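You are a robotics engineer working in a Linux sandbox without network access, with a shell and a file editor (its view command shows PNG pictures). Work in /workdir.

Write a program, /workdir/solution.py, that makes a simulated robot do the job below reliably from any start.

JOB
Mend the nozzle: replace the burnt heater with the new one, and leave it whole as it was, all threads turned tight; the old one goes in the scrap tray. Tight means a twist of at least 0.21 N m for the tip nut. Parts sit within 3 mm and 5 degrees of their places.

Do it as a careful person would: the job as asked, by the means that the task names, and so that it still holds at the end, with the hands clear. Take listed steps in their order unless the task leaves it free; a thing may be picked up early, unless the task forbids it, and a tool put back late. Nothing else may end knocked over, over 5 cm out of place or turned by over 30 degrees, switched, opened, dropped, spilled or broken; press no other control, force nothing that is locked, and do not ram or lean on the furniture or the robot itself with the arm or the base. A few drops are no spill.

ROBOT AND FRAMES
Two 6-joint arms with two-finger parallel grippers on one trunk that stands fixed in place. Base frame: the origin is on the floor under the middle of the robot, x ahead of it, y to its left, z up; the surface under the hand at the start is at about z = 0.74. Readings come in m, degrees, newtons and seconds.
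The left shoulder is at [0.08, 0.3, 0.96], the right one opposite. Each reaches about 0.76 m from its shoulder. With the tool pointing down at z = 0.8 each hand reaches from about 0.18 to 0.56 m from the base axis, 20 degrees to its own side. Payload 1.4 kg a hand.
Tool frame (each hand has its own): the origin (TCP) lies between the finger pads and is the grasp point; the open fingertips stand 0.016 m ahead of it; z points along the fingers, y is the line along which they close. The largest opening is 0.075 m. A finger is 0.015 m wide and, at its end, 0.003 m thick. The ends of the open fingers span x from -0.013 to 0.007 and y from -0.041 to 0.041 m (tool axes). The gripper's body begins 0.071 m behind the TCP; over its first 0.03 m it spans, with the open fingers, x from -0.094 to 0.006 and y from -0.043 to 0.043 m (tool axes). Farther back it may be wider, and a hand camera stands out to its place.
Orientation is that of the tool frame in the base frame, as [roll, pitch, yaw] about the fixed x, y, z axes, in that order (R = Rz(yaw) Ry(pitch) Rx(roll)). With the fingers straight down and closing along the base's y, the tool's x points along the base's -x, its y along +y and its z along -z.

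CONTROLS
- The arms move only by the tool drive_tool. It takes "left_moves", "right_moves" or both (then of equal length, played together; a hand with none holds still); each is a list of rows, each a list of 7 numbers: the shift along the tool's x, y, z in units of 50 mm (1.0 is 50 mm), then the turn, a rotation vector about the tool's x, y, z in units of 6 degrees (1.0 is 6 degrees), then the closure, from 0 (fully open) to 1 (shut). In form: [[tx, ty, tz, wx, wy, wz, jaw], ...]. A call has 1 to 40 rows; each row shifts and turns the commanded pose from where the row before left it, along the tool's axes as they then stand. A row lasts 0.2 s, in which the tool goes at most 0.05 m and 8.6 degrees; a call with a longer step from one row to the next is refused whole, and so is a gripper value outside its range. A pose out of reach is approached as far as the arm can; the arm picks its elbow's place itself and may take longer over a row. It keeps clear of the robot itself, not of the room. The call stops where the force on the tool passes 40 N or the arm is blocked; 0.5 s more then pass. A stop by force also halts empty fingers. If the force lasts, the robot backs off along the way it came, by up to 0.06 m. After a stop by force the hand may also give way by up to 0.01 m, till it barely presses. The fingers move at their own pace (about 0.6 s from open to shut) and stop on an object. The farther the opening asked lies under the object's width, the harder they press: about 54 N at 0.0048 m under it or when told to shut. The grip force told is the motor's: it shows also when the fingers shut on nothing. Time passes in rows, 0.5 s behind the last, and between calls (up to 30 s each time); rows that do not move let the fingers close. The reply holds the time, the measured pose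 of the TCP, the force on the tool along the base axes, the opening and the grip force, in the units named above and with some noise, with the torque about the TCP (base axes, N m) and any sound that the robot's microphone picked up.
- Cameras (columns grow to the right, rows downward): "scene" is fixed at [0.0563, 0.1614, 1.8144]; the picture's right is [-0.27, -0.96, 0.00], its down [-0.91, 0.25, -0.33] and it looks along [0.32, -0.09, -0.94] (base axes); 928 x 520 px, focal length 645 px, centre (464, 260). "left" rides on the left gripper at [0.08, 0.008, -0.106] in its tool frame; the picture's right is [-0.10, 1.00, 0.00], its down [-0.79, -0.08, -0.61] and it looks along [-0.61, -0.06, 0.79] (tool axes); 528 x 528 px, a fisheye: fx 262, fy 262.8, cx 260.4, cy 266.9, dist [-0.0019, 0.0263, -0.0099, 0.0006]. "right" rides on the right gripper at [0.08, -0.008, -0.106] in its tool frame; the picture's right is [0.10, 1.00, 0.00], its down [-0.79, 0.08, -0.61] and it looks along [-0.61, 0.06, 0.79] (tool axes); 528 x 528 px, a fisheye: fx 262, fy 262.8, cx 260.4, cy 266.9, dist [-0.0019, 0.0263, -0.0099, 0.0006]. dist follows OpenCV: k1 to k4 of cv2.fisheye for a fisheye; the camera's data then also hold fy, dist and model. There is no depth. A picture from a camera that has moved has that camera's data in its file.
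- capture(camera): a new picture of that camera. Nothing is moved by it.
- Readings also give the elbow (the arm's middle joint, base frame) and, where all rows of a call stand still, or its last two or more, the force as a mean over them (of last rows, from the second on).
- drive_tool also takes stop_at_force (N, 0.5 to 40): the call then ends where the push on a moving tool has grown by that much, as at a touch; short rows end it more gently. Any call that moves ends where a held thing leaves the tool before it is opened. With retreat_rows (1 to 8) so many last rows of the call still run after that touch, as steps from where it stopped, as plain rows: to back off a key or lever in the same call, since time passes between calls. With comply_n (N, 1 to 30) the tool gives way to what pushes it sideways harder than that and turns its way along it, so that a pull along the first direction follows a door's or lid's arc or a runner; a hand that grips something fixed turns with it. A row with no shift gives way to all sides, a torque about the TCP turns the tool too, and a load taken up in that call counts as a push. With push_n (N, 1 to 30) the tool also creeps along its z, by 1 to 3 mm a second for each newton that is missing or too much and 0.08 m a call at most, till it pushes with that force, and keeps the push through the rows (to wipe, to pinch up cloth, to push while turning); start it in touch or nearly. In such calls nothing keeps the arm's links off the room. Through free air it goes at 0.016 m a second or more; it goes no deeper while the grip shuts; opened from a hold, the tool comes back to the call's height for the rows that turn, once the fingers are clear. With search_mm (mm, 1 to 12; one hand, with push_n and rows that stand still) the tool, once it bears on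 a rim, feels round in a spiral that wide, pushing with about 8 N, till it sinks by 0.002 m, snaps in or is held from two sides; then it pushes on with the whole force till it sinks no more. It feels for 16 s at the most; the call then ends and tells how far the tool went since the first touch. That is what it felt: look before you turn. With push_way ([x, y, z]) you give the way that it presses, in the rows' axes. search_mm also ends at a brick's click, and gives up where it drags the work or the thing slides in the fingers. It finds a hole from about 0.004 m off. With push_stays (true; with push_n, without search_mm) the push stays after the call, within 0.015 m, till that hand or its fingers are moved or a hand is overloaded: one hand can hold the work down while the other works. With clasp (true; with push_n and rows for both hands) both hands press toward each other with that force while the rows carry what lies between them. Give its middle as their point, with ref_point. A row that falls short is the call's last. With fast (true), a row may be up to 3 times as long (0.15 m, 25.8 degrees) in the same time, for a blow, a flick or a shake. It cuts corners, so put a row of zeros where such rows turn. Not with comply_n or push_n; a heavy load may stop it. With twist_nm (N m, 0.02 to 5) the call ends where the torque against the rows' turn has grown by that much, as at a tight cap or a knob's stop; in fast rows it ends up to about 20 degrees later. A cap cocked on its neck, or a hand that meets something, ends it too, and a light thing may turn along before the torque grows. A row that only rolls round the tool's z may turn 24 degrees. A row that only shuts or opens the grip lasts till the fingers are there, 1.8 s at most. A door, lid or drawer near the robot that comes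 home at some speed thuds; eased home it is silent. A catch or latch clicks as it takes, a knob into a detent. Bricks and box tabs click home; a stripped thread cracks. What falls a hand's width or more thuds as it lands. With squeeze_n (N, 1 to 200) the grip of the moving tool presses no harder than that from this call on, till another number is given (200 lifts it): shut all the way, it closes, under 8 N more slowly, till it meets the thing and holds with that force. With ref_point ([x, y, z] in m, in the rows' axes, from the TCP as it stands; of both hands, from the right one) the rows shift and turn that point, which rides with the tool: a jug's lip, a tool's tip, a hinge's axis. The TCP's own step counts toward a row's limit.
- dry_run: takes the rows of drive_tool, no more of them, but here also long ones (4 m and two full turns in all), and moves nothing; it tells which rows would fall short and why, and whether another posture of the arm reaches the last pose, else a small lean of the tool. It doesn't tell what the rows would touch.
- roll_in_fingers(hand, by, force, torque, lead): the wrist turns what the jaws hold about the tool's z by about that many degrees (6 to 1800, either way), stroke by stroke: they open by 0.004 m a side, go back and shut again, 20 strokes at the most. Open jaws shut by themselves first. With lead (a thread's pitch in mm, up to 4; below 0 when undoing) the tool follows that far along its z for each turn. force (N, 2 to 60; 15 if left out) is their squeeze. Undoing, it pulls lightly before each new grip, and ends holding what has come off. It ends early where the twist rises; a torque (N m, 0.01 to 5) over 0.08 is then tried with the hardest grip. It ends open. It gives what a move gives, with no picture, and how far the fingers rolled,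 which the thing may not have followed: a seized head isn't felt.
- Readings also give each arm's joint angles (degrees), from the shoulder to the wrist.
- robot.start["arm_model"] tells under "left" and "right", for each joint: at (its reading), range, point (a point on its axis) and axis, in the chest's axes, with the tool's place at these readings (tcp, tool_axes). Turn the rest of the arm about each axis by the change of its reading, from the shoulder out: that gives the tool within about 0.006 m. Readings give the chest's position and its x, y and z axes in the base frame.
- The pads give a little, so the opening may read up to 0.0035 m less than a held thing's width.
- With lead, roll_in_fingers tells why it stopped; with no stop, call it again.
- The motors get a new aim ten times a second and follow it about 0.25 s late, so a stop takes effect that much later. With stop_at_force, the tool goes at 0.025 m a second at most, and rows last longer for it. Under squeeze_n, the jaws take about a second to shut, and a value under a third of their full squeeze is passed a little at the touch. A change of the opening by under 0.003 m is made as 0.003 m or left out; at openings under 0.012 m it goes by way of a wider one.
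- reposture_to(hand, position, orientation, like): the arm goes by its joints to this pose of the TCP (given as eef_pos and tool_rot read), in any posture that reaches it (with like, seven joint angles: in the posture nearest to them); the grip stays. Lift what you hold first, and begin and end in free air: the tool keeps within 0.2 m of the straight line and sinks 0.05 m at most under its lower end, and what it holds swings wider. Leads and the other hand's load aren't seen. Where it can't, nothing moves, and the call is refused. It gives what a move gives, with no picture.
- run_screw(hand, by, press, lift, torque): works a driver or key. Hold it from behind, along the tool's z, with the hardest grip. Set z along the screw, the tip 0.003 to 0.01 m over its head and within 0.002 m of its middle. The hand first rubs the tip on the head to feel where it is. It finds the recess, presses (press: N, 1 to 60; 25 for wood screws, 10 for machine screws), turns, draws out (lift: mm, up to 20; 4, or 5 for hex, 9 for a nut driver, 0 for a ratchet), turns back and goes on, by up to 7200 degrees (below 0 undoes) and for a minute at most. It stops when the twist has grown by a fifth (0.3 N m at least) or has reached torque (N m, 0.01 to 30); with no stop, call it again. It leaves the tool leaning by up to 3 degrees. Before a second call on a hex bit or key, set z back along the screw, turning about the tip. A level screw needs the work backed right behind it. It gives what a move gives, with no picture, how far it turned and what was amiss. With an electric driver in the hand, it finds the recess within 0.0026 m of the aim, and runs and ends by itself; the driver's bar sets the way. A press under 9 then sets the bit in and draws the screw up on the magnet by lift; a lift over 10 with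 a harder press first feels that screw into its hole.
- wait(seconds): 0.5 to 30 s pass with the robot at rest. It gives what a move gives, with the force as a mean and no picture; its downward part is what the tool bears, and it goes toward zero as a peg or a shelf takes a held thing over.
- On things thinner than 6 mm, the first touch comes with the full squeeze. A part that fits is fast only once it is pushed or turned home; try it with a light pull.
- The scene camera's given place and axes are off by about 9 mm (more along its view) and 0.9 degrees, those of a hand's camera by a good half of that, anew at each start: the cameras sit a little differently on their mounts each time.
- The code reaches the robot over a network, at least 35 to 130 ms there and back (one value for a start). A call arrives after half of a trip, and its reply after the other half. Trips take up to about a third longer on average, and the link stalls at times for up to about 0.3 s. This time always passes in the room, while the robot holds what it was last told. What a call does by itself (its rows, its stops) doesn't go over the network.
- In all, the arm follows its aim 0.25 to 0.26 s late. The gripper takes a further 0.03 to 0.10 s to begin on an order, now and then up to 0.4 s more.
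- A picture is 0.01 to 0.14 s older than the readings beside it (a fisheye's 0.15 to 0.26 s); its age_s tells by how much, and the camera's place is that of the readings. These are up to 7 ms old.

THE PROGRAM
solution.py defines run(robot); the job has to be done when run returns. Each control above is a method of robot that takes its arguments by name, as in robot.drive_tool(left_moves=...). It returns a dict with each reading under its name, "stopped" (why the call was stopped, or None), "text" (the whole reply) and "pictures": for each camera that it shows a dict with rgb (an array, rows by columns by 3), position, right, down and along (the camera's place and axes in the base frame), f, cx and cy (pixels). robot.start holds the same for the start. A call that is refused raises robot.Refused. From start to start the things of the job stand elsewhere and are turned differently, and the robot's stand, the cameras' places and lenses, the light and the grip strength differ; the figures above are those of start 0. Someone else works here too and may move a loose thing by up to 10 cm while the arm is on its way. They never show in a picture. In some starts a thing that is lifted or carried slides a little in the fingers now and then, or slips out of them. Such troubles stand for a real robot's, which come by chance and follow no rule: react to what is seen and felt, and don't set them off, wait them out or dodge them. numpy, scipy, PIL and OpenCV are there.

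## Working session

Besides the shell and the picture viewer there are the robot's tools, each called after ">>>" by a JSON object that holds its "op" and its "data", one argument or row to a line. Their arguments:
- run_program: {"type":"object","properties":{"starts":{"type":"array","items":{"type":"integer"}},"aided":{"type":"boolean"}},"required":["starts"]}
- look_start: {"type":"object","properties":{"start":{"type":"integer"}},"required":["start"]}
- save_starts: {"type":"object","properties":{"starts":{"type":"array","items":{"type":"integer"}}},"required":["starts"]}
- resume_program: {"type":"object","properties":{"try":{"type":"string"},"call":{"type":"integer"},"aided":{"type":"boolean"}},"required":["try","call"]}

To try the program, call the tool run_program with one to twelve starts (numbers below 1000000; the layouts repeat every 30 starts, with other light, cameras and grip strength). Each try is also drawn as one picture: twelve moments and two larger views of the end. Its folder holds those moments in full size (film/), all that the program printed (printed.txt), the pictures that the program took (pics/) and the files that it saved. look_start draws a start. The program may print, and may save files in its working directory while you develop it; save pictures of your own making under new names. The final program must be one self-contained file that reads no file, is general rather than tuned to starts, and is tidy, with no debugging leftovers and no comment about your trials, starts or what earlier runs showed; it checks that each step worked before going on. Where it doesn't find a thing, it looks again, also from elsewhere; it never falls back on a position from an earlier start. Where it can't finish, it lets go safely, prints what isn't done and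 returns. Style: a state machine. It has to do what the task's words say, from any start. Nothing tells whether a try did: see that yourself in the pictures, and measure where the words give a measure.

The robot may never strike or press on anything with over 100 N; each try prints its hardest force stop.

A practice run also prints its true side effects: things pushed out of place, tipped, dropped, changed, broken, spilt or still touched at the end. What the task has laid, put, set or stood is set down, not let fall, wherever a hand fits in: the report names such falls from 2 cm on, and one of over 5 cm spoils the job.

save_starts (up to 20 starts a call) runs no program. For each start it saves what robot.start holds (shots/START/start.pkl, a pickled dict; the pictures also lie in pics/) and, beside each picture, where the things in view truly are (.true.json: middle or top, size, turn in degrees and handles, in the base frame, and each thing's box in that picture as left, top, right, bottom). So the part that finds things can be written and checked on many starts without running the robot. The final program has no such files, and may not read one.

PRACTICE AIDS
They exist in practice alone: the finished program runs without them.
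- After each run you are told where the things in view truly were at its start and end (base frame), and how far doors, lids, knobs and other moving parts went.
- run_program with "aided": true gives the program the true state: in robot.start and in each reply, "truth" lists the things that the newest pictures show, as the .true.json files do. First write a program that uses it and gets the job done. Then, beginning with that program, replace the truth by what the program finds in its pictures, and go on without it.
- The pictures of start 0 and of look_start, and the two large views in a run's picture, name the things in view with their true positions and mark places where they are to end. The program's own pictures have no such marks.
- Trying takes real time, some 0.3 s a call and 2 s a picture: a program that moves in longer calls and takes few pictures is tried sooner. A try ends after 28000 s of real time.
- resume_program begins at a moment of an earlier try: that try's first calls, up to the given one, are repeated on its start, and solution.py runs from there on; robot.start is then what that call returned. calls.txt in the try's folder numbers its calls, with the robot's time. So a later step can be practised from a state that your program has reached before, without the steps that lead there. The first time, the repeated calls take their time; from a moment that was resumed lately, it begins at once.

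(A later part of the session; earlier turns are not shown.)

```bash
cd /workdir/dev; sed -n 315,370p f_job.py; cat e_room.py
```

```text
    def torque_up(self, hold, level, heading, last):
        """Turn the gripped nut on in small steps, up to a heading; whether it takes the full torque."""
        arm = self.arm
        while heading > last:
            heading -= 3
            self.swing(hold, level, heading)
            prised = arm.gap > NUT.width + 1 * MM
            if arm.torque[2] > (0.3 if prised else NUT_TORQUE) and arm.lag[5] < -2.0:
                return True
        return False

    def grasps(self, part, where, askew=False):
        """The arms, tilts and headings with which a loose part can be taken."""
        site = self.table_site(part, part.middle(where))
        gap = FULL_GAP if askew else open_gap(part.width)
        for tilt in (*TILTS, STEEP_TILT) if stands(where) or askew else (STEEP_TILT, 35, 25, 15, 0, -15):
            for arm in self.arms:
                heading = self.room.heading_for(arm, gap, site, partial(grasp, part, where, tilt=tilt, askew=askew))
                if heading is not None:
                    yield arm, tilt, heading, askew

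    def plan_pick(self, part):
        """The best of the grasps for a loose part: first those that also serve its next place."""
        where = self.loose[part]

        def rank(plan):
            arm, tilt, heading, askew = plan
            goals = self.tray_sites(arm) if part is OLD_HEATER else [self.post_site(part.seat)] * (arm is self.worker)
            direct = stands(where) and tilt in TILTS and self.room.first_fit(arm, Hold.planned(part, tilt), goals)
            easy = arm.joints_for(raised(grasp(part, where, heading, tilt, askew), OVER_TABLE), room=4)
            return not direct, arm is not self.worker, easy is None

        plans = list(self.grasps(part, where)) or list(self.grasps(part, where, askew=lies(where)))
        if not plans:
            self.give_up_sighting(part, f"no hand can get at the {part.name}")
        return min(plans, key=rank)

    def plan_parking(self):
        """A bare site for the held part, from which it can be taken again, and the heading there."""
        arm, hold = self.arm, self.arm.hold
        shared = hold.part is OLD_HEATER or arm is not self.worker
        ideal = np.array([0.36, 0, TABLE_Z]) if shared else self.post + [-0.06, math.copysign(0.14, arm.base[1]), 0]
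        spots = sorted(self.room.free_spots(), key=lambda spot: length(spot - ideal))

        def serves(site, heading):
            if hold.askew:
                return any(self.grasps(hold.part, hold.tool(site.foot, heading) @ hold.inhand))
            takers = self.arms if shared else [arm]
            return all(self.room.first_fit(taker, Hold.planned(hold.part, 25), [site]) for taker in takers)

        for limits in ((-35, 55), (-25, 48), (-15, 42), (0, 35)):
            hold.lean = hold.tilt - np.clip(hold.tilt, *limits)
            for spot in spots[:20] + spots[20:160:4]:
                plan = self.room.first_fit(arm, hold, [self.table_site(hold.part, spot)])
                if plan and serves(*plan):
# ---------------------------------------------------------------------------
# The room: what is in the way, and ways round it
# ---------------------------------------------------------------------------
# A place for a part: its foot, how far above that the hand arrives, and what may be touched there.
Site = namedtuple("Site", "foot rise touched")
LOW_THINGS = TABLE_Z + 0.055


class Room:
    def __init__(self):
        self.solids = {}
        self.floors = {}
        self.bare = np.zeros(FLOOR.shape[:2], np.uint8)
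        self.put("pedestal", PEDESTAL)

    def put(self, name, points):
        self.solids[name] = np.unique(ConvexHull(points).equations.round(6), axis=0)

    def put_fixture(self, where):
        self.floors["plate"] = (where, 0.045, 0.075, PLATE_TOP)
        for name, points in FIXTURE_HULLS.items():
            self.put(name, apply(where, points))

    def put_tray(self, where):
        self.floors["tray"] = (where, 0.061, 0.046, TRAY_FLOOR)
        for name, points in TRAY_WALLS.items():
            self.put(name, apply(where, points))

    def floor_under(self, points):
        """The points, set down on the table, the plate or the tray's floor."""
        heights = sum(over(where, x, y, points) * height for where, x, y, height in self.floors.values())
        return points * [1, 1, 0] + np.multiply.outer(TABLE_Z + heights, UP)

    def hides(self, part, point, eye):
        """Whether something else is at a point, or between it and the eye."""
        line = balls(np.linspace(point, eye, 40), 3 * MM)
        return self.clearances(pose(), line, (part, "plate", *TRAY_WALLS))[:-1].min() < 0

    def see(self, picture):
        shown, bare = bare_table(picture)
        shown &= np.linalg.norm(FLOOR - picture.pose[:3, 3], axis=2) < 0.45
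        self.bare[shown] = cv2.medianBlur(np.uint8(bare | ~shown), 5)[shown]

    def clearances(self, tool, body, touched=()):
        """Distances from balls that ride on the tool to each solid and, last, to the level of low things."""
        centres, radii = apply(tool, body[:, :3]), body[:, 3]
        return np.array([((centres @ planes[:, :3].T + planes[:, 3]).max(1) - radii).min()
                         for name, planes in self.solids.items() if name not in touched]
                        + [(centres[:, 2] - radii).min() - LOW_THINGS])

    def is_bare(self, spot):
        return self.bare[np.linalg.norm(FLOOR - spot, axis=2) < 0.028].all()

    def free_spots(self):
        """Points of the table with no other thing near them."""
        space = cv2.distanceTransform(self.bare, cv2.DIST_L2, 3) * CELL
        spots = FLOOR[::4, ::4][space[::4, ::4] > 0.035]
        return [spot for spot in spots if self.clearances(pose(spot + 0.005 * UP), np.zeros((1, 4)))[:-1].min() > 0.058]

    def heading_for(self, arm, gap, site, tool_at):
        """The heading for which tool_at gives the best pose to take or leave a part at a site, or None."""
        body = hand_balls(gap)
        radial = arm.heading_to(site.foot)
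        ranked = []
        for offset in range(-100, 101, 10):
            tool = tool_at(radial + offset)
            offset = wrapped(heading_of(tool) - radial)
            lowest = (apply(tool, body[:, :3])[:, 2] - 1.5 * body[:, 3]).min() - TABLE_Z
            clear = min(self.clearances(raised(tool, rise), body, site.touched)[:-1].min()
                        for rise in np.linspace(0, site.rise, 4))
            if clear > 6 * MM and lowest > -8 * MM:
                ranked.append((abs(offset) * 0.15 * MM - min(clear, 22 * MM), radial + offset))
        for _, heading in sorted(ranked):
            if all(arm.joints_for(raised(tool_at(heading), rise)) is not None for rise in (site.rise, 0)):
                return heading
        return None

    def first_fit(self, arm, hold, sites):
        """The first of some sites that the arm can serve with a hold, and its heading there."""
        for site in sites:
            heading = self.heading_for(arm, hold.opening, site, partial(hold.tool, site.foot))
            if heading is not None:
                return site, heading
        return None

    @staticmethod
    def lifted(arm, q, tool, level):
        """Joint readings with the hand raised to a level, and drawn in as far as that needs."""
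        if tool[2, 3] >= TABLE_Z + level:
            return q
        inward = -direction(arm.heading_to(tool[:3, 3]))
        for pull in np.arange(0, 0.16, 0.025):
            found = arm.joints_for(shifted(tool, pull * inward + (TABLE_Z + level - tool[2, 3]) * UP), q)
            if found is not None:
                return found
        return q

    def travel(self, arm, goal):
        """Take the hand and its load to a pose in free air, by the lowest way that is clear."""
        end = arm.joints_for(goal, room=0.5)
        if end is None:
            raise Trouble(f"the {arm.side} hand can't reach {goal[:3, 3].round(3)}")
        body = np.vstack([hand_balls(arm.gap)] + ([arm.hold.balls()] if arm.hold else []))
        needed = np.minimum(np.minimum(self.clearances(arm.pose, body), self.clearances(goal, body)) - 3 * MM, 0.018)
        levels = (0.0, 0.13, 0.17, 0.21, 0.245)
        ups = [self.lifted(arm, arm.q, arm.pose, level) for level in levels]
        downs = [self.lifted(arm, end, goal, level) for level in levels]
        best = (-math.inf, None)
        for up, down in sorted(itertools.product(range(len(levels)), repeat=2), key=sum):
            path = []
            for first, last in itertools.pairwise([arm.q, ups[up], downs[down], end]):
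                path += list(np.linspace(first, last, math.ceil(np.abs(last - first).max() / 3.0) + 1)[1:])
            spare = min([(self.clearances(arm.calibration.forward(q, 0), body) - needed).min() for q in path] or [0])
            best = max(best, (spare, path), key=lambda item: item[0])
            if spare >= 0:
                break
        if best[0] < -0.012:
            raise Trouble(f"the {arm.side} hand has no clear way to {goal[:3, 3].round(3)}")
        arm.follow(best[1])
        if arm.adrift or np.abs(arm.lag).max() > 1.5:
            arm.realign()
```

```bash
cd /workdir/dev; cat d_arm.py; cat x_dev.py; cat lib.py
```

```text
# ---------------------------------------------------------------------------
# One arm: friction-compensated moves of the real hand
# ---------------------------------------------------------------------------
FULL_GAP = 0.075
ROW_UNITS = np.repeat([0.05, 6.0], 3)  # rows are taken to a hundredth of these


class Trouble(Exception):
    """A step didn't work; the text says what was seen or felt."""


def hand_at(point, heading, tilt):
    """The tool pose that has the middle of the pads at a point."""
    axes = hand_axes(heading, tilt)
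    return pose(np.asarray(point) - axes @ GRIP_POINT, axes)


def balls(points, radius=0.0):
    return np.c_[points, np.full(len(points), radius)]


def hand_balls(gap):
    """Centres and radii of balls that outline the hand, in the tool's frame."""
    finger = []
    for z in np.linspace(15, -58, 8):
        back, thickness = (np.interp(z, [-58, -36, -13, 15], sizes) for sizes in ([-94, -48, -29, -6], [26, 17, 8, 3]))
        finger += [[x, y, z] for x in np.linspace(back, 8, 2 + int(-back // 20)) for y in (0, thickness)]
    palm = [[x, y, -60] for x in range(-90, 11, 20) for y in range(-50, 51, 20)]
    return np.vstack([balls(on_finger(np.array(finger) * MM, side, gap)) for side in (1, -1)]
                     + [balls(np.array(palm) * MM, 2 * MM),
                        balls(np.array([[-44, 0, z] for z in range(-115, -260, -35)]) * MM, 50 * MM),
                        balls(np.array([[x, 0, -120] for x in (15, 35, 55)]) * MM, 15 * MM),
                        balls(np.array([[85, 0, -112]]) * MM, 30 * MM)])


def open_gap(width):
    return min(FULL_GAP, width + 0.024)


def grasp(part, where, heading, tilt, askew=False):
    """The tool pose that takes a part as it rests, at about a heading.

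    A lying part is taken along its axis with the wrist leaning to its top, or else askew at its middle.
    """
    axis, middle, upward = where[:3, 2], part.middle(where), part.grip - part.height / 2
    if not lies(where):
        flats = wrapped(bearing(where[:3, 0]) - heading, 60) if part.corners == 6 else 0.0
        return hand_at(middle + upward * UP, heading + flats, tilt)
    point = middle + max(0.0, 14 * MM - part.width / 2) * UP
    if askew:
        return hand_at(point, heading, tilt)
    heading += wrapped(bearing(axis) - heading, 180)
    way = 1 if part.reversible or axis @ direction(heading) < 0 else -1
    return hand_at(point - way * min(upward, part.height / 4) * direction(heading), heading, way * tilt)


class Hold:
    """A part that is square between the jaws.

    inhand is its pose in the tool's frame, widths the least and most gap that it can make,
    lean the angle by which the hand stays short of setting it upright, shown the share of it that was last seen.
    """

    askew = False

    def __init__(self, part, where, tool):
        inhand = inverse(tool) @ where
        axis = unit(inhand[:3, 2] * [1, 0, 1])
        axis = -axis if part.reversible and axis[2] > 0 else axis
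        axes = np.array([np.cross([0, 1, 0], axis), [0, 1, 0], axis]).T
        self.inhand = pose(part.middle(inhand) * [1, 0, 1] - axis * part.height / 2, axes)
        self.widths = (part.width, 2 * part.radius)
        self.part, self.lean, self.shown = part, 0.0, 0.0

    @classmethod
    def planned(cls, part, tilt):
        return cls(part, pose(), hand_at(part.grip * UP, 0, tilt))

    @property
    def tilt(self):
        """The hand's tilt at which the part is upright."""
        return math.degrees(math.atan2(-self.inhand[0, 2], -self.inhand[2, 2]))

    @property
    def opening(self):
        return open_gap(self.widths[1] if self.askew else self.widths[0])

    def tool(self, foot, heading):
        """The tool pose that has the part's middle over foot, and its lowest point at that level."""
        axes = hand_axes(heading, self.tilt - self.lean)
        corners = apply(self.inhand, self.part.hull) @ axes.T
        return pose(foot - np.r_[corners[:, :2].mean(0), corners[:, 2].min()], axes)

    def balls(self):
        radius, height = self.part.radius / MM, self.part.height / MM
        return balls(apply(self.inhand, lathe(*[(radius, z) for z in np.linspace(0, height, 4)], corners=12)))


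class AskewHold(Hold):
    """A lying part that is gripped any way round; it can only be laid down again as it was taken."""

    askew = True
    tilt = 0.0

    def __init__(self, part, where, tool):
        super().__init__(part, where, tool)
        self.inhand = inverse(tool) @ where
        self.widths = (min(part.width, part.height), math.hypot(2 * part.radius, part.height))
        self.tilt = math.degrees(math.atan2(-tool[2, 0], -tool[2, 2]))


class Arm:
    FRICTION = np.array([0.23, 0.68, 0.42, 0.42, 0.48, 0.28])

    def __init__(self, robot, side):
        self.robot, self.side = robot, side
        self.chain = Chain(robot.start, side)
        self.calibration = Calibration(self.chain)
        self.base = self.chain.points[0]
        self.q = self.chain.rest.copy()
        self.play = 0.0
        self.heard = ""
        self.hold = None
        self.note(robot.start)
        self.command = self.read.copy()
        self.adrift = False
        self.jaw = 0.0
        picture = Picture(robot.start["pictures"][side])
        self.table_colour = picture.table_colour
        self.mount = fit_mount(picture, inverse(self.read) @ picture.pose, self.gap)[0]

    def note(self, reply):
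        """Take in the readings of a reply, and see that the held part is still there."""
        side = self.side
        rotation = Rotation.from_euler("xyz", reply[side + "_tool_rot"], degrees=True).as_matrix()
        self.read = pose(reply[side + "_eef_pos"], rotation)
        before = self.q
        self.q = self.chain.solve(self.read, np.array(reply[side + "_joint angles"])[JOINTS])[0]
        self.play = float(np.clip(self.play + (self.q[0] - before[0]) / abs(Calibration.PLAY), -1, 1))
        self.gap = reply[side + "_finger_gap"]
        self.torque = np.array(reply[side + "_torque"], float)
        self.heard += "".join(line for line in reply["text"].splitlines() if line.startswith("heard"))
        if reply.get("stopped"):
            self.command, self.adrift = self.read, True
        if self.hold and (self.gap < 0.76 * self.hold.widths[0] or "left the tool" in reply["text"]):
            name, self.hold = self.hold.part.name, None
            raise Trouble(f"the {name} has left the fingers")

    @property
    def pose(self):
        return self.calibration.forward(self.q, self.play)

    @property
    def heading(self):
        return heading_of(self.pose)

    @property
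    def load(self):
        """The held part's pose in the room."""
        return self.pose @ self.hold.inhand

    @property
    def level(self):
        """How high the held part's lowest point is above the table."""
        return apply(self.load, self.hold.part.hull)[:, 2].min() - TABLE_Z

    @property
    def lag(self):
        return self.chain.solve(self.command, self.q)[0] - self.q

    def heading_to(self, point):
        return bearing(point - self.base)

    def joints_for(self, goal, near=None, room=2.0):
        """Joint readings that put the real hand at the goal, or None if it is out of reach."""
        q, reached = self.calibration.solve(goal, self.q if near is None else near, self.play)
        return q if reached and self.chain.room(q) >= room else None

    def send(self, commands, rest=0, **options):
        """Play commanded tool poses, one row each (more where a step is long); False if a guard ends it."""
        rows, aims = [], [self.command]
        scale = 3 if options.get("fast") else 1
        for goal in commands:
            step = difference(goal, aims[-1])
            count = math.ceil(max(length(step[:3]) / 0.045, length(step[3:]) / 8.2, 1e-6) / scale)
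            for left in range(count, 0, -1):
                step = difference(goal, aims[-1]).reshape(2, 3) @ aims[-1][:3, :3] / left
                row = np.round(step.ravel() / ROW_UNITS, 2)
                rows.append([*row, self.jaw])
                aims.append(aims[-1] @ nudged(np.eye(4), row * ROW_UNITS))
        rows = np.array(rows + [[0.0] * 6 + [self.jaw]] * rest).tolist()
        for first in range(0, len(rows), 40):
            reply = self.robot.drive_tool(**{self.side + "_moves": rows[first:first + 40]}, **options)
            self.command = aims[min(first + 40, len(aims) - 1)]
            self.note(reply)
            if reply["stopped"] and "twist_nm" not in options:
                raise Trouble(f"the {self.side} hand was stopped: {reply['stopped']}")
            if reply["stopped"]:
                return False
        return True

    def line(self, goals, step, swing):
        """Joint readings along straight lines of the real hand through the goals."""
        here, path = self.pose, [self.q]
        for goal in goals:
            way = difference(goal, here)
            count = max(1, math.ceil(length(way[:3]) / step), math.ceil(length(way[3:]) / swing))
            for k in range(1, count + 1):
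                path.append(self.joints_for(nudged(here, way * k / count), path[-1], room=0.0))
                if path[-1] is None:
                    raise Trouble(f"the {self.side} hand can't reach {goal[:3, 3].round(3)}")
            here = goal
        return path[1:]

    def follow(self, path, rest=1, **options):
        """Follow joint readings, each joint led by what its friction takes."""
        commands, before = [], self.q
        for q in path:
            lead = self.FRICTION * np.clip((q - before) / 0.12, -1, 1)
            commands.append(self.chain.forward(self.chain.within_limits(q + lead)))
            before = q
        return self.send(commands, rest, **options)

    def move(self, *goals, step=0.02, swing=7.5, **options):
        return self.follow(self.line(goals, step, swing), **options)

    def settle(self, goal, within=1.1):
        """Close in on a pose to about so many mm; a joint that sticks is pushed harder each time."""
        for allowed in within * np.linspace(1, 2.5, 12):
            q = self.joints_for(goal, room=0.0)
            if q is None or length(difference(goal, self.pose) * [1000, 1000, 800, 0.7, 0.7, 0.7]) < allowed:
                break
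            way, lag = np.sign(q - self.q), self.lag
            lead = way * np.clip(way * lag, self.FRICTION, self.FRICTION + 0.6)
            idle = np.clip(lag, -self.FRICTION, self.FRICTION) / 2
            aim = q + np.where(np.abs(q - self.q) > 0.04, lead, idle)
            self.send([self.chain.forward(self.chain.within_limits(aim))], 1)

    def relax(self):
        """Take back whatever the hand presses with."""
        self.send([self.read])

    def set_gap(self, gap, **options):
        self.jaw = float(np.clip(1 - gap / FULL_GAP, 0, 1))
        self.send([], 1, **options)

    def realign(self):
        """In free air, give the arm its aim afresh: after a stop that aim is only roughly known."""
        angles = Rotation.from_matrix(self.command[:3, :3]).as_euler("xyz", degrees=True)
        self.adrift = False
        with contextlib.suppress(self.robot.Refused):
            self.note(self.robot.reposture_to(hand=self.side, position=self.command[:3, 3].tolist(),
                                              orientation=angles.tolist(), like=np.insert(self.q, 2, 0).tolist()))

    def photo(self):
        self.note(self.robot.wait(seconds=0.5))
        picture = Picture(self.robot.capture(camera=self.side)["pictures"][self.side], self.table_colour)
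        picture.pose = self.pose @ self.mount
        picture.covers = placed_solids(inverse(self.mount), hand_solids(self.gap))
        return picture




# ---- development harness ----
import pickle, io, os, time, traceback
np.set_printoptions(precision=4, suppress=True, linewidth=200)
LOG, OUT, STATE = [], open('dev.txt', 'w'), dict(name='', clock=0.0, truth={}, calls=0)
PARTS = {p.name: p for p in (CAP, NUT, RING, TUBE, OLD_HEATER, NEW_HEATER)}
RESUME = None
STOP_AT = FIRST = None
def say(*a):
    print(f"[{STATE['calls']:4d} {STATE['clock']:6.1f}]", *a, file=OUT, flush=True)
_print = print
def print(*a, **k):
    _print(*a, **k)
    if 'file' not in k: say('>>>', *a)
class Counted:
    def __init__(self, robot): self._r, self.start, self.Refused = robot, robot.start, robot.Refused
    def __getattr__(self, name):
        f = getattr(self._r, name)
        def g(*a, **k):
            r = f(*a, **k); STATE['calls'] += 1; STATE['clock'] = r.get('clock', STATE['clock']); STATE['reply'] = r
            if name == 'capture': STATE['truth'] = {t['name']: t for t in r.get('truth', [])}
            extra = [l for l in r['text'].split('\n') if l and not l.startswith(('left', 'right', 'chest', 'clock'))]
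            if name != 'capture' and (extra or r['stopped']): say('   !!', r['stopped'], extra)
            return r
        return g
def angle_between(a, b): return math.degrees(math.acos(np.clip(unit(a) @ unit(b), -1, 1)))
def mm(v): return (np.asarray(v) * 1000).round(1)
def rel(job, p): return mm(np.asarray(p) - job.post) if job.fixture is not None else mm(p)
def true_of(job, name):
    t = STATE['truth'].get(name)
    if t is None: return None
    ny = round(job.post[1] / 0.05) * 0.05
    R = turn([0, 0, wrapped(bearing(job.fixture[:3, 0]), 180)])
    return R @ (np.array(t['centre']) - [0.48, STATE.get('ny', ny), 0.74]) + job.post, t['tilt']
def wrap(cls, name, after):
    f = getattr(cls, name)
    def g(self, *a, **k):
        r = f(self, *a, **k); after(self, r, *a, **k); return r
    setattr(cls, name, g)
def after_look(job, pic):
    a = job.arm
    for n in ('shield tube', 'tip cap'):
        if 'ny' not in STATE and n in STATE['truth']: STATE['ny'] = round(STATE['truth'][n]['centre'][1] / .05) * .05
    LOG.append(dict(tag=STATE['name'], call=STATE['calls'], side=a.side, pic=pic.data, usual=a.table_colour, tool=a.pose, mount=a.mount, gap=a.gap, truth=STATE['truth'], N=job.fixture, ok=pic.sighted,
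                    hold=a.hold and (a.hold.part.name, a.hold.inhand), loose={p.name: w for p, w in job.loose.items()}, stack=[p.name for p in job.stack]))
    s = f'  look#{len(LOG)-1} sighted={pic.sighted} trim={(a.calibration.trim*[1e3,1e3,1e3,1,1,1]).round(1)}'
    if a.hold:
        h = a.hold; t = true_of(job, h.part.name)
        s += f' held share={h.shown:.2f} foot_in_tool={mm(h.inhand[:3,3])} axis={h.inhand[:3,2].round(3)} lean={angle_between(a.load[:3,2],UP):.1f} foot={rel(job,a.load[:3,3])}'
        if t: s += f' err={mm(h.part.middle(a.load)-t[0])} truetilt={t[1]}'
    say(s)
def after_spot(job, r, pic, part, around, radius, fallen=False, **k):
    t = true_of(job, part.name)
    say(f'  spot {part.name} r={radius} -> {r}', r and mm(job.loose[part][:3, 3]), f"axis={job.loose[part][:3,2].round(2)} err={mm(part.middle(job.loose[part]) - t[0])} truetilt={t[1]} scores={STATE['scores']}" if r and t else ('true', mm(t[0]), t[1], STATE['scores']) if t else '')
def after_send(a, r, commands, rest=0, **k):
    j = STATE['job']
    say(f"      {a.side[0]} n={len(commands)} {'foot' if a.hold else 'grip'}={rel(j, a.load[:3,3] if a.hold else apply(a.pose, GRIP_POINT))} hd={bearing(a.pose[:3,1])-90:.1f} lag={a.lag.round(1)} F={np.round(STATE['reply'][a.side+'_wrist_force'],0)} Mz={a.torque[2]} gap={a.gap*1000:.1f} {k or ''}")
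wrap(Job, 'look', after_look); wrap(Job, 'spot', after_spot); wrap(Arm, 'send', after_send)
wrap(Job, 'spot_tray', lambda j, r, p: say('  tray', r, r and mm(j.tray[:3, 3])))
_sp = search_part
def search_part(*a):
    r = _sp(*a); STATE['scores'] = [(round(float(s), 2), round(float(w[2, 2]))) for s, w in r[:4]]; return r
DROPS = {}
_follow = Arm.follow
def follow(arm, path, *a, **k):
    key = (STATE['name'], arm.hold and arm.hold.part.name)
    if DROPS.get(key) and len(path) > 6:
        n = max(1, min(len(path) - 2, round(DROPS[key].pop(0) * len(path))))
        _follow(arm, path[:n]); name = arm.hold.part.name; arm.hold = None
        arm.jaw = 1 - (arm.gap + .008) / FULL_GAP; _follow(arm, path[n:n + 2]); arm.set_gap(0.0)
        raise Trouble(f'(test drop) the {name} has left the fingers')
    return _follow(arm, path, *a, **k)
Arm.follow = follow
_fop = find_on_post
def find_on_post(pic, part, post, *levels):
    sc, w = _fop(pic, part, post, *levels); t = STATE['truth'].get(part.name)
    say(f'  on_post {part.name} at {mm(w[:3,3]-post)} yaw={bearing(w[:3,0])%60:.1f} lean={angle_between(w[:3,2],UP):.1f} score={sc:.2f}', t and f"true z={(t['centre'][2]-.74-part.height/2)*1000:.1f} yaw={t['yaw']%60} tilt={t['tilt']}")
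    return sc, w
class P(pickle.Pickler):
    def persistent_id(self, o):
        if isinstance(o, Counted): return ('robot',)
        if isinstance(o, Part): return ('part', o.name)
        if isinstance(o, type) and globals().get(o.__name__) is o and o.__module__ == Job.__module__: return ('class', o.__name__)
class U(pickle.Unpickler):
    def persistent_load(self, i): return STATE['robot'] if i[0] == 'robot' else PARTS[i[1]] if i[0] == 'part' else globals()[i[1]]
class Halt(BaseException): pass
def staged(name):
    f = getattr(Job, name)
    def g(job):
        STATE['name'] = name
        with open(f"cp_{STATE['calls']}.pkl", 'wb') as o: P(o).dump((job, name, STATE.get('ny')))
        say(f"== {name} part={job.part and job.part.name} arm={job.arm.side} stack={len(job.stack)} cpu={time.process_time():.0f}")
        if STOP_AT and STOP_AT(job, name): raise Halt
        return f(job)
    setattr(Job, name, g)
for _n in 'survey seek take_off draw_off unscrew pick_up park scrap put_on leave_on start_nut tighten press_cap inspect recover review wind_up'.split():
    if hasattr(Job, _n): staged(_n)
def run(robot):
    robot = STATE['robot'] = Counted(robot)
    try:
        if RESUME:
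            job, name, ny = U(open(f'/workdir/runs/{RESUME[0]}/cp_{RESUME[1]}.pkl', 'rb')).load(); STATE['calls'] = RESUME[1]
            if ny is not None: STATE['ny'] = ny
        else:
            job, name = Job(robot), 'survey'
        STATE['job'] = job
        job.run(FIRST(job, name) if FIRST else getattr(job, name))
    except Halt: pass
    except Exception: print(traceback.format_exc())
    finally:
        pickle.dump(LOG, open('log.pkl', 'wb'))
        _print('end', STATE['name'], 'clock', STATE['clock'], 'calls', STATE['calls'])
import sys, pickle, glob
exec(open('/workdir/dev/a_geom.py').read()); exec(open('/workdir/dev/b_vision.py').read()); exec(open('/workdir/dev/c_things.py').read()); exec(open('/workdir/dev/c_parts.py').read())
np.set_printoptions(precision=4, suppress=True, linewidth=200)
def load(run):
    L = pickle.load(open(glob.glob(f'/workdir/runs/{run}')[0] + '/log.pkl', 'rb'))
    for side in ('left', 'right'):
        own = [e for e in L if e['side'] == side]
        if own and 'usual' not in own[0]:
            u = np.median([pic_of(e).table_colour for e in own[:5]], 0)
            for e in own: e['usual'] = u
    return L
def cam_of(e): return e['tool'] @ e['mount']
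def overlay(e, curves, box, z=4, cam=None, gamma=.75):
    pic = Picture(e['pic']); cam = cam_of(e) if cam is None else cam
    im = (255 * (pic.rgb[box[1]:box[3], box[0]:box[2]] / 255) ** gamma).astype(np.uint8)
    im = cv2.resize(im, None, fx=z, fy=z, interpolation=cv2.INTER_CUBIC)
    for pts in curves:
        px = (pic.project(apply(inverse(cam), pts)) - box[:2] + .5) * z - .5
        for p in px: cv2.circle(im, (int(round(p[0])), int(round(p[1]))), 1, (255, 0, 255), -1)
    return im
def tile(ims, cols, out='/workdir/pics/a.png'):
    h = max(i.shape[0] for i in ims); w = max(i.shape[1] for i in ims)
    W = np.zeros((h * ((len(ims) + cols - 1) // cols), w * min(cols, len(ims)), 3), np.uint8)
    for k, im in enumerate(ims): W[k // cols * h:k // cols * h + im.shape[0], k % cols * w:k % cols * w + im.shape[1]] = im
    cv2.imwrite(out, W[..., ::-1])
def side_rect(e, n, z0, z1, half=25, s=8):
    pic = Picture(e['pic']); cam = cam_of(e)
    v = unit((n - cam[:3, 3]) * [1, 1, 0]); a = np.cross(v, UP)
    xs = np.arange(-half, half, 1 / s); zs = np.arange(z1, z0, -1 / s)
    P = n + (xs[None, :, None] * a + zs[:, None, None] * UP) * MM
    im = sample(pic.rgb, pic.project(apply(inverse(cam), P.reshape(-1, 3))).reshape(len(zs), len(xs), 2))
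    im = (255 * (im / 255) ** .75).astype(np.uint8)
    for z in range(z0, z1, 10):
        y = int((z1 - z) * s); cv2.line(im, (0, y), (30, y), (255, 255, 0), 1); cv2.putText(im, str(z), (0, y - 2), 0, .45, (255, 255, 0), 1)
    for x in range(-20, 21, 5):
        for y in range(0, im.shape[0], 20): im[y:y + 3, int((x + half) * s)] = (255, 0, 255)
    return im
def top_rect(e, c, half=24, s=8, cam=None):
    pic = Picture(e['pic']); cam = cam_of(e) if cam is None else cam
    xs = np.arange(-half, half, 1 / s)
    P = np.asarray(c) + (xs[None, :, None] * np.array([1., 0, 0]) - xs[:, None, None] * np.array([0, 1., 0])) * MM
    im = sample(pic.rgb, pic.project(apply(inverse(cam), P.reshape(-1, 3))).reshape(len(xs), len(xs), 2))
    im = (255 * (im / 255) ** .6).astype(np.uint8)
    for x in range(-20, 21, 5):
        for y in range(-20, 21, 5): cv2.circle(im, (int((x + half) * s), int((y + half) * s)), 1, (255, 0, 255), -1)
    return im
import json
def layout(i):
    T={}
    for c in ('scene','left','right'):
        d=json.load(open(f'/workdir/shots/{i}/pics/000_{c}.true.json'))
        d=d if isinstance(d,list) else d.get('things',d)
        for t in d: T[t['name']]=t
    return T
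def start_of(i): return pickle.load(open(f'/workdir/shots/{i}/start.pkl','rb'))
def pic_of(e):
    p = Picture(e['pic'], e.get('usual')); p.pose = cam_of(e); p.covers = placed_solids(inverse(e['mount']), hand_solids(e['gap'])); return p
def draw(pic, solids, where, box=(0,0,528,528), z=1):
    pts,_,_ = outline_marks(pic, placed_solids(inverse(pic.pose)@where, solids) + pic.covers)
    im = cv2.resize((255*(pic.rgb[box[1]:box[3], box[0]:box[2]]/255)**.75).astype(np.uint8), None, fx=z, fy=z, interpolation=cv2.INTER_CUBIC)
    for p in (pic.project(pts) - box[:2] + .5)*z - .5: cv2.circle(im, (int(round(p[0])), int(round(p[1]))), 0 if z < 3 else 1, (255,0,255), -1)
    return im
def draw_part(pic, part, where, z=4, half=50):
    pts,_,_ = outline_marks(pic, part.solids(inverse(pic.pose)@where) + pic.covers, 3)
    c = np.clip(pic.pixels(part.middle(where)).round().astype(int), half, 527-half); box=(c[0]-half,c[1]-half,c[0]+half,c[1]+half)
    im = cv2.resize((255*(pic.rgb[box[1]:box[3], box[0]:box[2]]/255)**.7).astype(np.uint8), None, fx=z, fy=z, interpolation=cv2.INTER_CUBIC)
    for p in (pic.project(pts) - box[:2] + .5)*z - .5: cv2.circle(im, (int(round(p[0])), int(round(p[1]))), 1, (255,0,255), -1)
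    return im
def part_by(name): return {p.name:p for p in (CAP,NUT,RING,TUBE,OLD_HEATER,NEW_HEATER)}[name]
def to_world(e, t):
    N=e['N']; tn=[v['centre'] for k,v in e['truth'].items() if k in('shield tube','tip cap')][0]
    R=turn([0,0,wrapped(bearing(N[:3,0]),180)])
    return R@(np.array(t)-[tn[0],tn[1],.74])+N[:3,3]
def tone_at(pic, part, where):
    view=inverse(pic.pose); body=silhouette(apply(view@where,part.hull))[0]; body=.75*body+.25*part.middle(view@where)
    t=sample(pic.tones,pic.project(body)[None])[0]; return np.median(t,0).round(2), t.std(0).round(2)
def true_place(L, e, name):
    t = e['truth'].get(name)
    if not t or 'centre' not in t: return None
    e0 = next(x for x in L if 'shield tube' in x['truth'] or 'tip cap' in x['truth'])
    return to_world(dict(N=e['N'], truth=e0['truth']), t['centre'])
def crop_at(e, p3, half=45, z=4):
    p = pic_of(e); c = np.clip(p.pixels(p3).round().astype(int), half, 527-half)
    return cv2.resize((255*(p.rgb[c[1]-half:c[1]+half,c[0]-half:c[0]+half]/255)**.7).astype(np.uint8),None,fx=z,fy=z,interpolation=cv2.INTER_CUBIC)
for _f in ('d_arm','e_room','f_job'): exec(open(f'/workdir/dev/{_f}.py').read())
class U(pickle.Unpickler):
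    def persistent_load(self, i): return None if i[0]=='robot' else part_by(i[1]) if i[0]=='part' else globals()[i[1]]
    def find_class(self, m, n): return Exception if n=='Refused' else super().find_class(m, n)
def checkpoint(run, call): return U(open(f'/workdir/runs/{run}/cp_{call}.pkl','rb')).load()[0]
```

```bash
cd /workdir/dev; cat c_parts.py; cat c_things.py
```

```text
class Part:
    """A part with a bore. Its frame lies on its axis, at its lower end (sizes in mm).

    seat is its level on the post, entry the level below which it fits closely, grip how high up it is held.
    tone is its lightness, warmth and greenness against the table's, edge the colour that falls off at its outline.
    """

    def __init__(self, name, profile, bores, seat, entry, grip, tone, leeway, corners=36, edge=ANY):
        self.name, self.corners, self.edge = name, corners, edge
        self.hull = lathe(*profile, corners=corners)
        self.bores = [circle(bores[0], 0), circle(bores[1], profile[-1][1])]
        self.radius = max(radius for radius, _ in profile) * MM
        self.width = 2 * self.radius * math.cos(math.pi / corners)
        self.height, self.seat, self.entry, self.grip = profile[-1][1] * MM, seat * MM, entry * MM, grip * MM
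        self.reversible = bores[0] == bores[1]
        self.tone, self.leeway = np.array(tone), np.array(leeway)

    def solids(self, where):
        """Its body, and the bore of the end that faces the camera."""
        level = inverse(where)[2, 3]
        bore = self.bores[:1] if level < 0 else self.bores[1:] if level > self.height else []
        return placed_solids(where, [(self.hull, self.edge)] + [(points, ANY) for points in bore])

    def middle(self, where):
        return apply(where, self.height / 2 * UP)

    def likeness(self, picture):
        return np.exp(-0.5 * (((picture.tones - self.tone) / self.leeway) ** 2).sum(2))

    def rests(self, fallen):
        """The ways it can rest on the table with its middle over the origin."""
        spins = (0, 15, 30, 45) if self.corners == 6 else (0,)
        turns = [(turn([0, 0, spin]), self.height / 2) for spin in spins]
        if fallen:
            turns += [] if self.reversible else [(turn([180, 0, 0]), self.height / 2)]
            turns += [(turn([0, 0, yaw]) @ turn([0, 90, 0]) @ turn([0, 0, 30]), self.width / 2)
                      for yaw in range(0, 180 if self.reversible else 360, 15)]
        return [pose(level * UP - axes[:, 2] * self.height / 2, axes) for axes, level in turns]


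def stands(where):
    return where[2, 2] > 0.7


def lies(where):
    return abs(where[2, 2]) < 0.7


def barrel(radius, height, chamfer):
    return [(radius - chamfer, 0), (radius, chamfer), (radius, height - chamfer), (radius - chamfer, height)]


CAP = Part("tip cap", [(10.6, 0), (11.35, 0.7), (11.35, 8.6), (9.6, 17)], (6.35, 6.25), seat=132, entry=149, grip=13,
           tone=(-0.5, 2.0, 0.2), leeway=(0.6, 0.5, 0.2), edge=COPPER)
NUT = Part("tip nut", barrel(16.7, 13, 0.4), (9.4, 9.4), seat=118, entry=132, grip=12.5,
           tone=(-1.2, 0.15, 0), leeway=(0.5, 0.2, 0.12), corners=6)
RING = Part("insulating ring", barrel(18.7, 10, 0.3), (11.4, 11.4), seat=108, entry=131, grip=12.5,
            tone=(0.6, 0.25, 0), leeway=(0.35, 0.2, 0.12))
TUBE = Part("shield tube", barrel(18.45, 50, 0.4), (16, 11.4), seat=58, entry=105, grip=35,
            tone=(-0.2, 0.05, 0), leeway=(0.9, 0.25, 0.15))
OLD_HEATER = Part("burnt heater", barrel(15, 55, 0.8), (11.3, 11.3), seat=50, entry=131, grip=41,
                  tone=(-1.3, 0.5, 0), leeway=(0.5, 0.25, 0.12))
NEW_HEATER = Part("new heater", barrel(15, 55, 0.8), (11.3, 11.3), seat=50, entry=131, grip=41,
                  tone=(-0.6, 1.05, 0.2), leeway=(0.7, 0.35, 0.13), edge=COPPER)


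def fit_part(picture, part, where, spread, reaches, axes=np.eye(3), covers=None):
    """Refine a part's pose; spread is how far it may be off along and about the given axes."""
    centre = pose(part.middle(where), axes)
    own = inverse(centre) @ where
    view = inverse(picture.pose) @ centre
    covers = picture.covers if covers is None else covers

    def placing(step):
        return view @ nudged(np.eye(4), step) @ own

    def marks_at(placed):
        return outline_marks(picture, part.solids(placed) + covers, spacing=2.0)

    step, hits, share = fit_outline(picture, marks_at, placing, spread, reaches)
    return picture.pose @ placing(step), share if hits > 20 else 0.0


def match_part(picture, part, likeness, where, shifts, covers=()):
    """How well outline and colour of a part match the picture, for each shift of a pose."""
    view = inverse(picture.pose)
    solids = part.solids(view @ where)
    points, normals, _ = outline_marks(picture, [*solids, *covers])
    if len(points) < 20:
        return np.zeros(len(shifts))
    every = max(1, len(points) // 50)
    points, (across, down) = points[::every], normals[::every].T
    body = silhouette(solids[0][0])[0]
    body = 0.75 * body[::max(1, len(body) // 10)] + 0.25 * part.middle(view @ where)
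    shifts = (shifts @ view[:3, :3].T)[:, None]
    grain = sample(picture.grain, picture.project(points + shifts))
    outline = (grain[..., 0] * (across ** 2 - down ** 2) + grain[..., 1] * 2 * across * down).mean(1)
    return outline * (0.3 + 0.7 * np.sqrt(sample(likeness, picture.project(body + shifts)).mean(1)))


def search_part(picture, part, around, radius, fallen, room):
    """Poses in which the part may rest near a point, with their scores, the best first."""
    likeness = part.likeness(picture)
    tile = np.arange(-0.024, 0.025, 0.002)
    tile = np.stack(np.meshgrid(tile, tile, [0]), -1).reshape(-1, 3)
    count = math.ceil(radius / 0.05 - 0.5)
    found = []
    for step in itertools.product(range(-count, count + 1), repeat=2):
        centre = np.r_[around[:2] + 0.05 * np.array(step), TABLE_Z]
        shifts = room.floor_under(centre + tile) - centre
        pixels = picture.pixels(centre + shifts + part.height / 2 * UP)[None]
        promise = sample(likeness, pixels) * sample(picture.open_view, pixels)
        if 0.05 * length(step) > radius + 0.025 or promise.max() < 0.3:
            continue
        for rest in part.rests(fallen):
            scores = match_part(picture, part, likeness, shifted(rest, centre), shifts)
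            where = shifted(rest, centre + shifts[scores.argmax()])
            if scores.max() > 0.15 and not room.hides(part, part.middle(where), picture.pose[:3, 3]):
                found.append((scores.max(), where))
    found.sort(key=lambda item: -item[0])
    refined = []
    for _, where in found[:12 if fallen else 5]:
        spin = 8 if part.corners == 6 or lies(where) else 0
        where, share = fit_part(picture, part, where, [4 * MM, 4 * MM, 2.5 * MM, 0.8, 0.8, spin], (4, 3, 2, 2))
        refined.append((share * match_part(picture, part, likeness, where, np.zeros((1, 3)))[0], where))
    return sorted(refined, key=lambda item: -item[0])


def find_on_post(picture, part, post, lowest, highest):
    """The best score of the part on the post between two levels, and its pose there."""
    likeness, shifts = part.likeness(picture), np.outer(np.arange(0, 6, 0.5) * MM, UP)
    spread = [0.6 * MM, 0.6 * MM, 2 * MM, 1.5, 1.5, 8 if part.corners == 6 else 0]
    fits = []
    for level in np.arange(lowest, highest - 1 * MM, 5 * MM):
        covers = placed_solids(inverse(picture.pose) @ pose(post), post_above(level + part.height + 3 * MM))
        rests = [shifted(rest, post + level * UP) for rest in part.rests(False)]
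        scores = np.array([match_part(picture, part, likeness, rest, shifts, covers) for rest in rests])
        rest, shift = np.unravel_index(scores.argmax(), scores.shape)
        where, share = fit_part(picture, part, shifted(rests[rest], shifts[shift]), spread, (3, 2, 2),
                                covers=covers + picture.covers)
        fits.append((share * match_part(picture, part, likeness, where, shifts[:1], covers)[0], where))
    return max(fits, key=lambda fit: fit[0])


def find_in_hand(picture, part, where, tool):
    """The pose of a held part that may have slid or swivelled between the pads, and the share that shows."""
    def refined(guess, slack):
        spread = [slack * MM, 0.4 * MM, slack * MM, 0.6, 2 * slack, 0.6]
        return fit_part(picture, part, guess, spread, (4, 3, 2, 2), tool[:3, :3], covers=[])

    best = refined(where, 1.2)
    end_on = abs(unit(part.middle(where) - picture.pose[:3, 3]) @ where[:3, 2]) > 0.9
    if best[1] > 0.8 or end_on:
        return best
    fits, likeness = [(best[1] + 0.08, best)], part.likeness(picture)
    slides = np.array([[x, 0, z] for x in range(-12, 13) for z in np.arange(-12, 22, 1.5)]) * MM @ tool[:3, :3].T
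    for swivel in range(-40, 41, 8):
        turned = tool @ pose(GRIP_POINT, turn([0, swivel, 0])) @ pose(-GRIP_POINT) @ inverse(tool) @ where
        fit = refined(shifted(turned, slides[match_part(picture, part, likeness, turned, slides).argmax()]), 2.5)
        fits.append((fit[1] - abs(swivel) / 500, fit))
    return max(fits, key=lambda item: item[0])[1]


# ---------------------------------------------------------------------------
# The things of the job, and how they are found
# ---------------------------------------------------------------------------
# The fixture, in a frame on the post's axis at the table's level.
FIXTURE = ([(block(44.8, 75, 0, 9.9), GREEN)]
           + [(lathe((6.3, 10), (6.3, 16), corners=6, centre=(x, y)), DARK) for x in (-28, 28) for y in (-58.15, 58.15)]
           + [(block(35.7, 35.7, 10, 30.2), DARK), (lathe((24, 30), (24, 50)), None)])
FIXTURE_HULLS = {"plate": block(45, 75, 0, 16), "block": np.vstack([block(36, 36, 0, 31), circle(25, 51, 8)]),
                 "post": lathe((19, 50), (19, 131), (10, 151), corners=12)}
STACK = [(lathe((18.5, 50), (18.5, 118), (12, 150)), None)]
BARE_TIP = [(lathe((18.5, 50), (18.5, 131)), None), (lathe((6, 131), (6, 140), (0.4, 151)), COPPER)]
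POST_PROFILE = [(11, 114), (9, 131), (6, 140), (0.4, 151)]
PLATE_TOP = 10 * MM
POST_TOP = 151 * MM

PEDESTAL = block(180, 600, -100, 150) + TABLE_Z * UP
TRAY = block(65, 50, 0, 28)
TRAY_WALLS = {"front wall": block(65, 2, 0, 28) - [0, 48 * MM, 0], "back wall": block(65, 2, 0, 28) + [0, 48 * MM, 0],
              "left wall": block(2, 50, 0, 28) - [63 * MM, 0, 0], "right wall": block(2, 50, 0, 28) + [63 * MM, 0, 0]}
TRAY_FLOOR = 4 * MM
LEAFLET = np.vstack([block(97, 210, 0, 1), block(1, 210, 264, 265)])


def post_above(level):
    """The piece of the post that stands out above a level, as a solid that hides things."""
    profile = [(radius, z) for radius, z in POST_PROFILE if z * MM > level]
    return [(lathe((profile[0][0], level / MM), *profile), None)] if profile else []


def on_floor(picture, mask, height=0.0):
    """A picture's mask as it falls on the table's grid."""
    return sample(mask * picture.open_view, picture.pixels(FLOOR + height * UP))


def find_pattern(cells, radius, weights, yaws):
    """The pose at which weights(x, y) best match marked cells of the table, and a score up to 1."""
    count = math.ceil(radius / CELL)
    reach = np.arange(-count, count + 1) * CELL
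    around = np.stack(np.meshgrid(reach, reach), -1)
    best = (None, 0.0)
    for yaw in yaws:
        pattern = np.float32(weights(*(around @ turn([0, 0, yaw])[:2, :2]).transpose(2, 0, 1)))
        score = cv2.filter2D(np.float32(cells), -1, pattern / (pattern > 0).sum(), borderType=cv2.BORDER_CONSTANT)
        cell = np.unravel_index(score.argmax(), score.shape)
        if score[cell] > best[1]:
            best = (pose(FLOOR[cell], turn([0, 0, yaw])), float(score[cell]))
    return best


def find_slab(cells, half_x, half_y, hollow=0.0):
    def weights(x, y):
        beyond = np.maximum(abs(x) - half_x, abs(y) - half_y)
        return ((beyond < 0) & (np.maximum(abs(x), abs(y)) >= hollow)) * 1.0 - ((beyond > 0) & (beyond < 0.02))

    return find_pattern(cells, math.hypot(half_x, half_y) + 0.025, weights, range(-90, 90, 4))


def find_plate(picture):
    _, warmth, green = picture.tones.transpose(2, 0, 1)
    return find_slab(on_floor(picture, (green > 0.25) & (warmth < 0.5), 0.01), 0.045, 0.075, hollow=0.036)


def find_tray(picture):
    """The tray's pose from its colour and its outline, and a score up to 1."""
    _, warmth, green = picture.tones.transpose(2, 0, 1)
    red = (green < -0.15) & (warmth > 0.6)
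    guess, score = find_slab(on_floor(picture, red) * on_floor(picture, red, 0.028), 0.065, 0.05)
    if score < 0.3:
        return None, 0.0

    def placing(step):
        return inverse(picture.pose) @ nudged(guess, step)

    def marks_at(where):
        return outline_marks(picture, [(apply(where, TRAY), RED)] + picture.covers)

    step, hits, share = fit_outline(picture, marks_at, placing, [0.01, 0.01, 0.002, 0, 0, 5], (8, 5, 3, 3))
    return nudged(guess, step), min(score, share, hits / 100)


def bare_table(picture):
    """The cells that a picture shows, and those of them that are bare table."""
    light, warmth, green = picture.tones.transpose(2, 0, 1)
    plain = (light > -0.6) & (light < 0.42) & (np.abs(warmth) < 0.14) & (np.abs(green) < 0.08)
    plain &= np.linalg.norm(picture.grain, axis=2) < 0.4
    return on_floor(picture, 1.0) > 0.9, on_floor(picture, plain) > 0.5


def find_leaflet(pictures):
    """The leaflet's foot, from the straight edge where the table gives way to paper."""
    def weights(x, y):
        depth = x + 0.089
        return np.sign(depth) * np.where(abs(y) < 0.21, 1, -1 * (depth > 0)) * (abs(depth) < 0.04) * (abs(y) < 0.24)

    paper = np.any([on_floor(picture, picture.tones[..., 0] > 0.35) > 0.5 for picture in pictures], 0)
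    paper = cv2.morphologyEx(np.uint8(paper), cv2.MORPH_OPEN, np.ones((2, 2), np.uint8))
    paper = cv2.morphologyEx(paper, cv2.MORPH_CLOSE, np.ones((9, 9), np.uint8))
    bare = np.any([bare_table(picture)[1] for picture in pictures], 0)
    return find_pattern(paper * ~bare, 0.28, weights, range(-44, 45, 2))


def fit_hand(picture, hand, mount, fixture, solids, reaches):
    """The hand's real pose from the fixture's outline, and on how many marks that rests."""
    def placing(step):
        return inverse(nudged(hand, step) @ mount) @ fixture

    def marks_at(where):
        return outline_marks(picture, placed_solids(where, FIXTURE + solids) + picture.covers)

    step, hits, share = fit_outline(picture, marks_at, placing, [10 * MM] * 3 + [3] * 3, reaches)
    return nudged(hand, step), hits if share > 0.62 else 0
```

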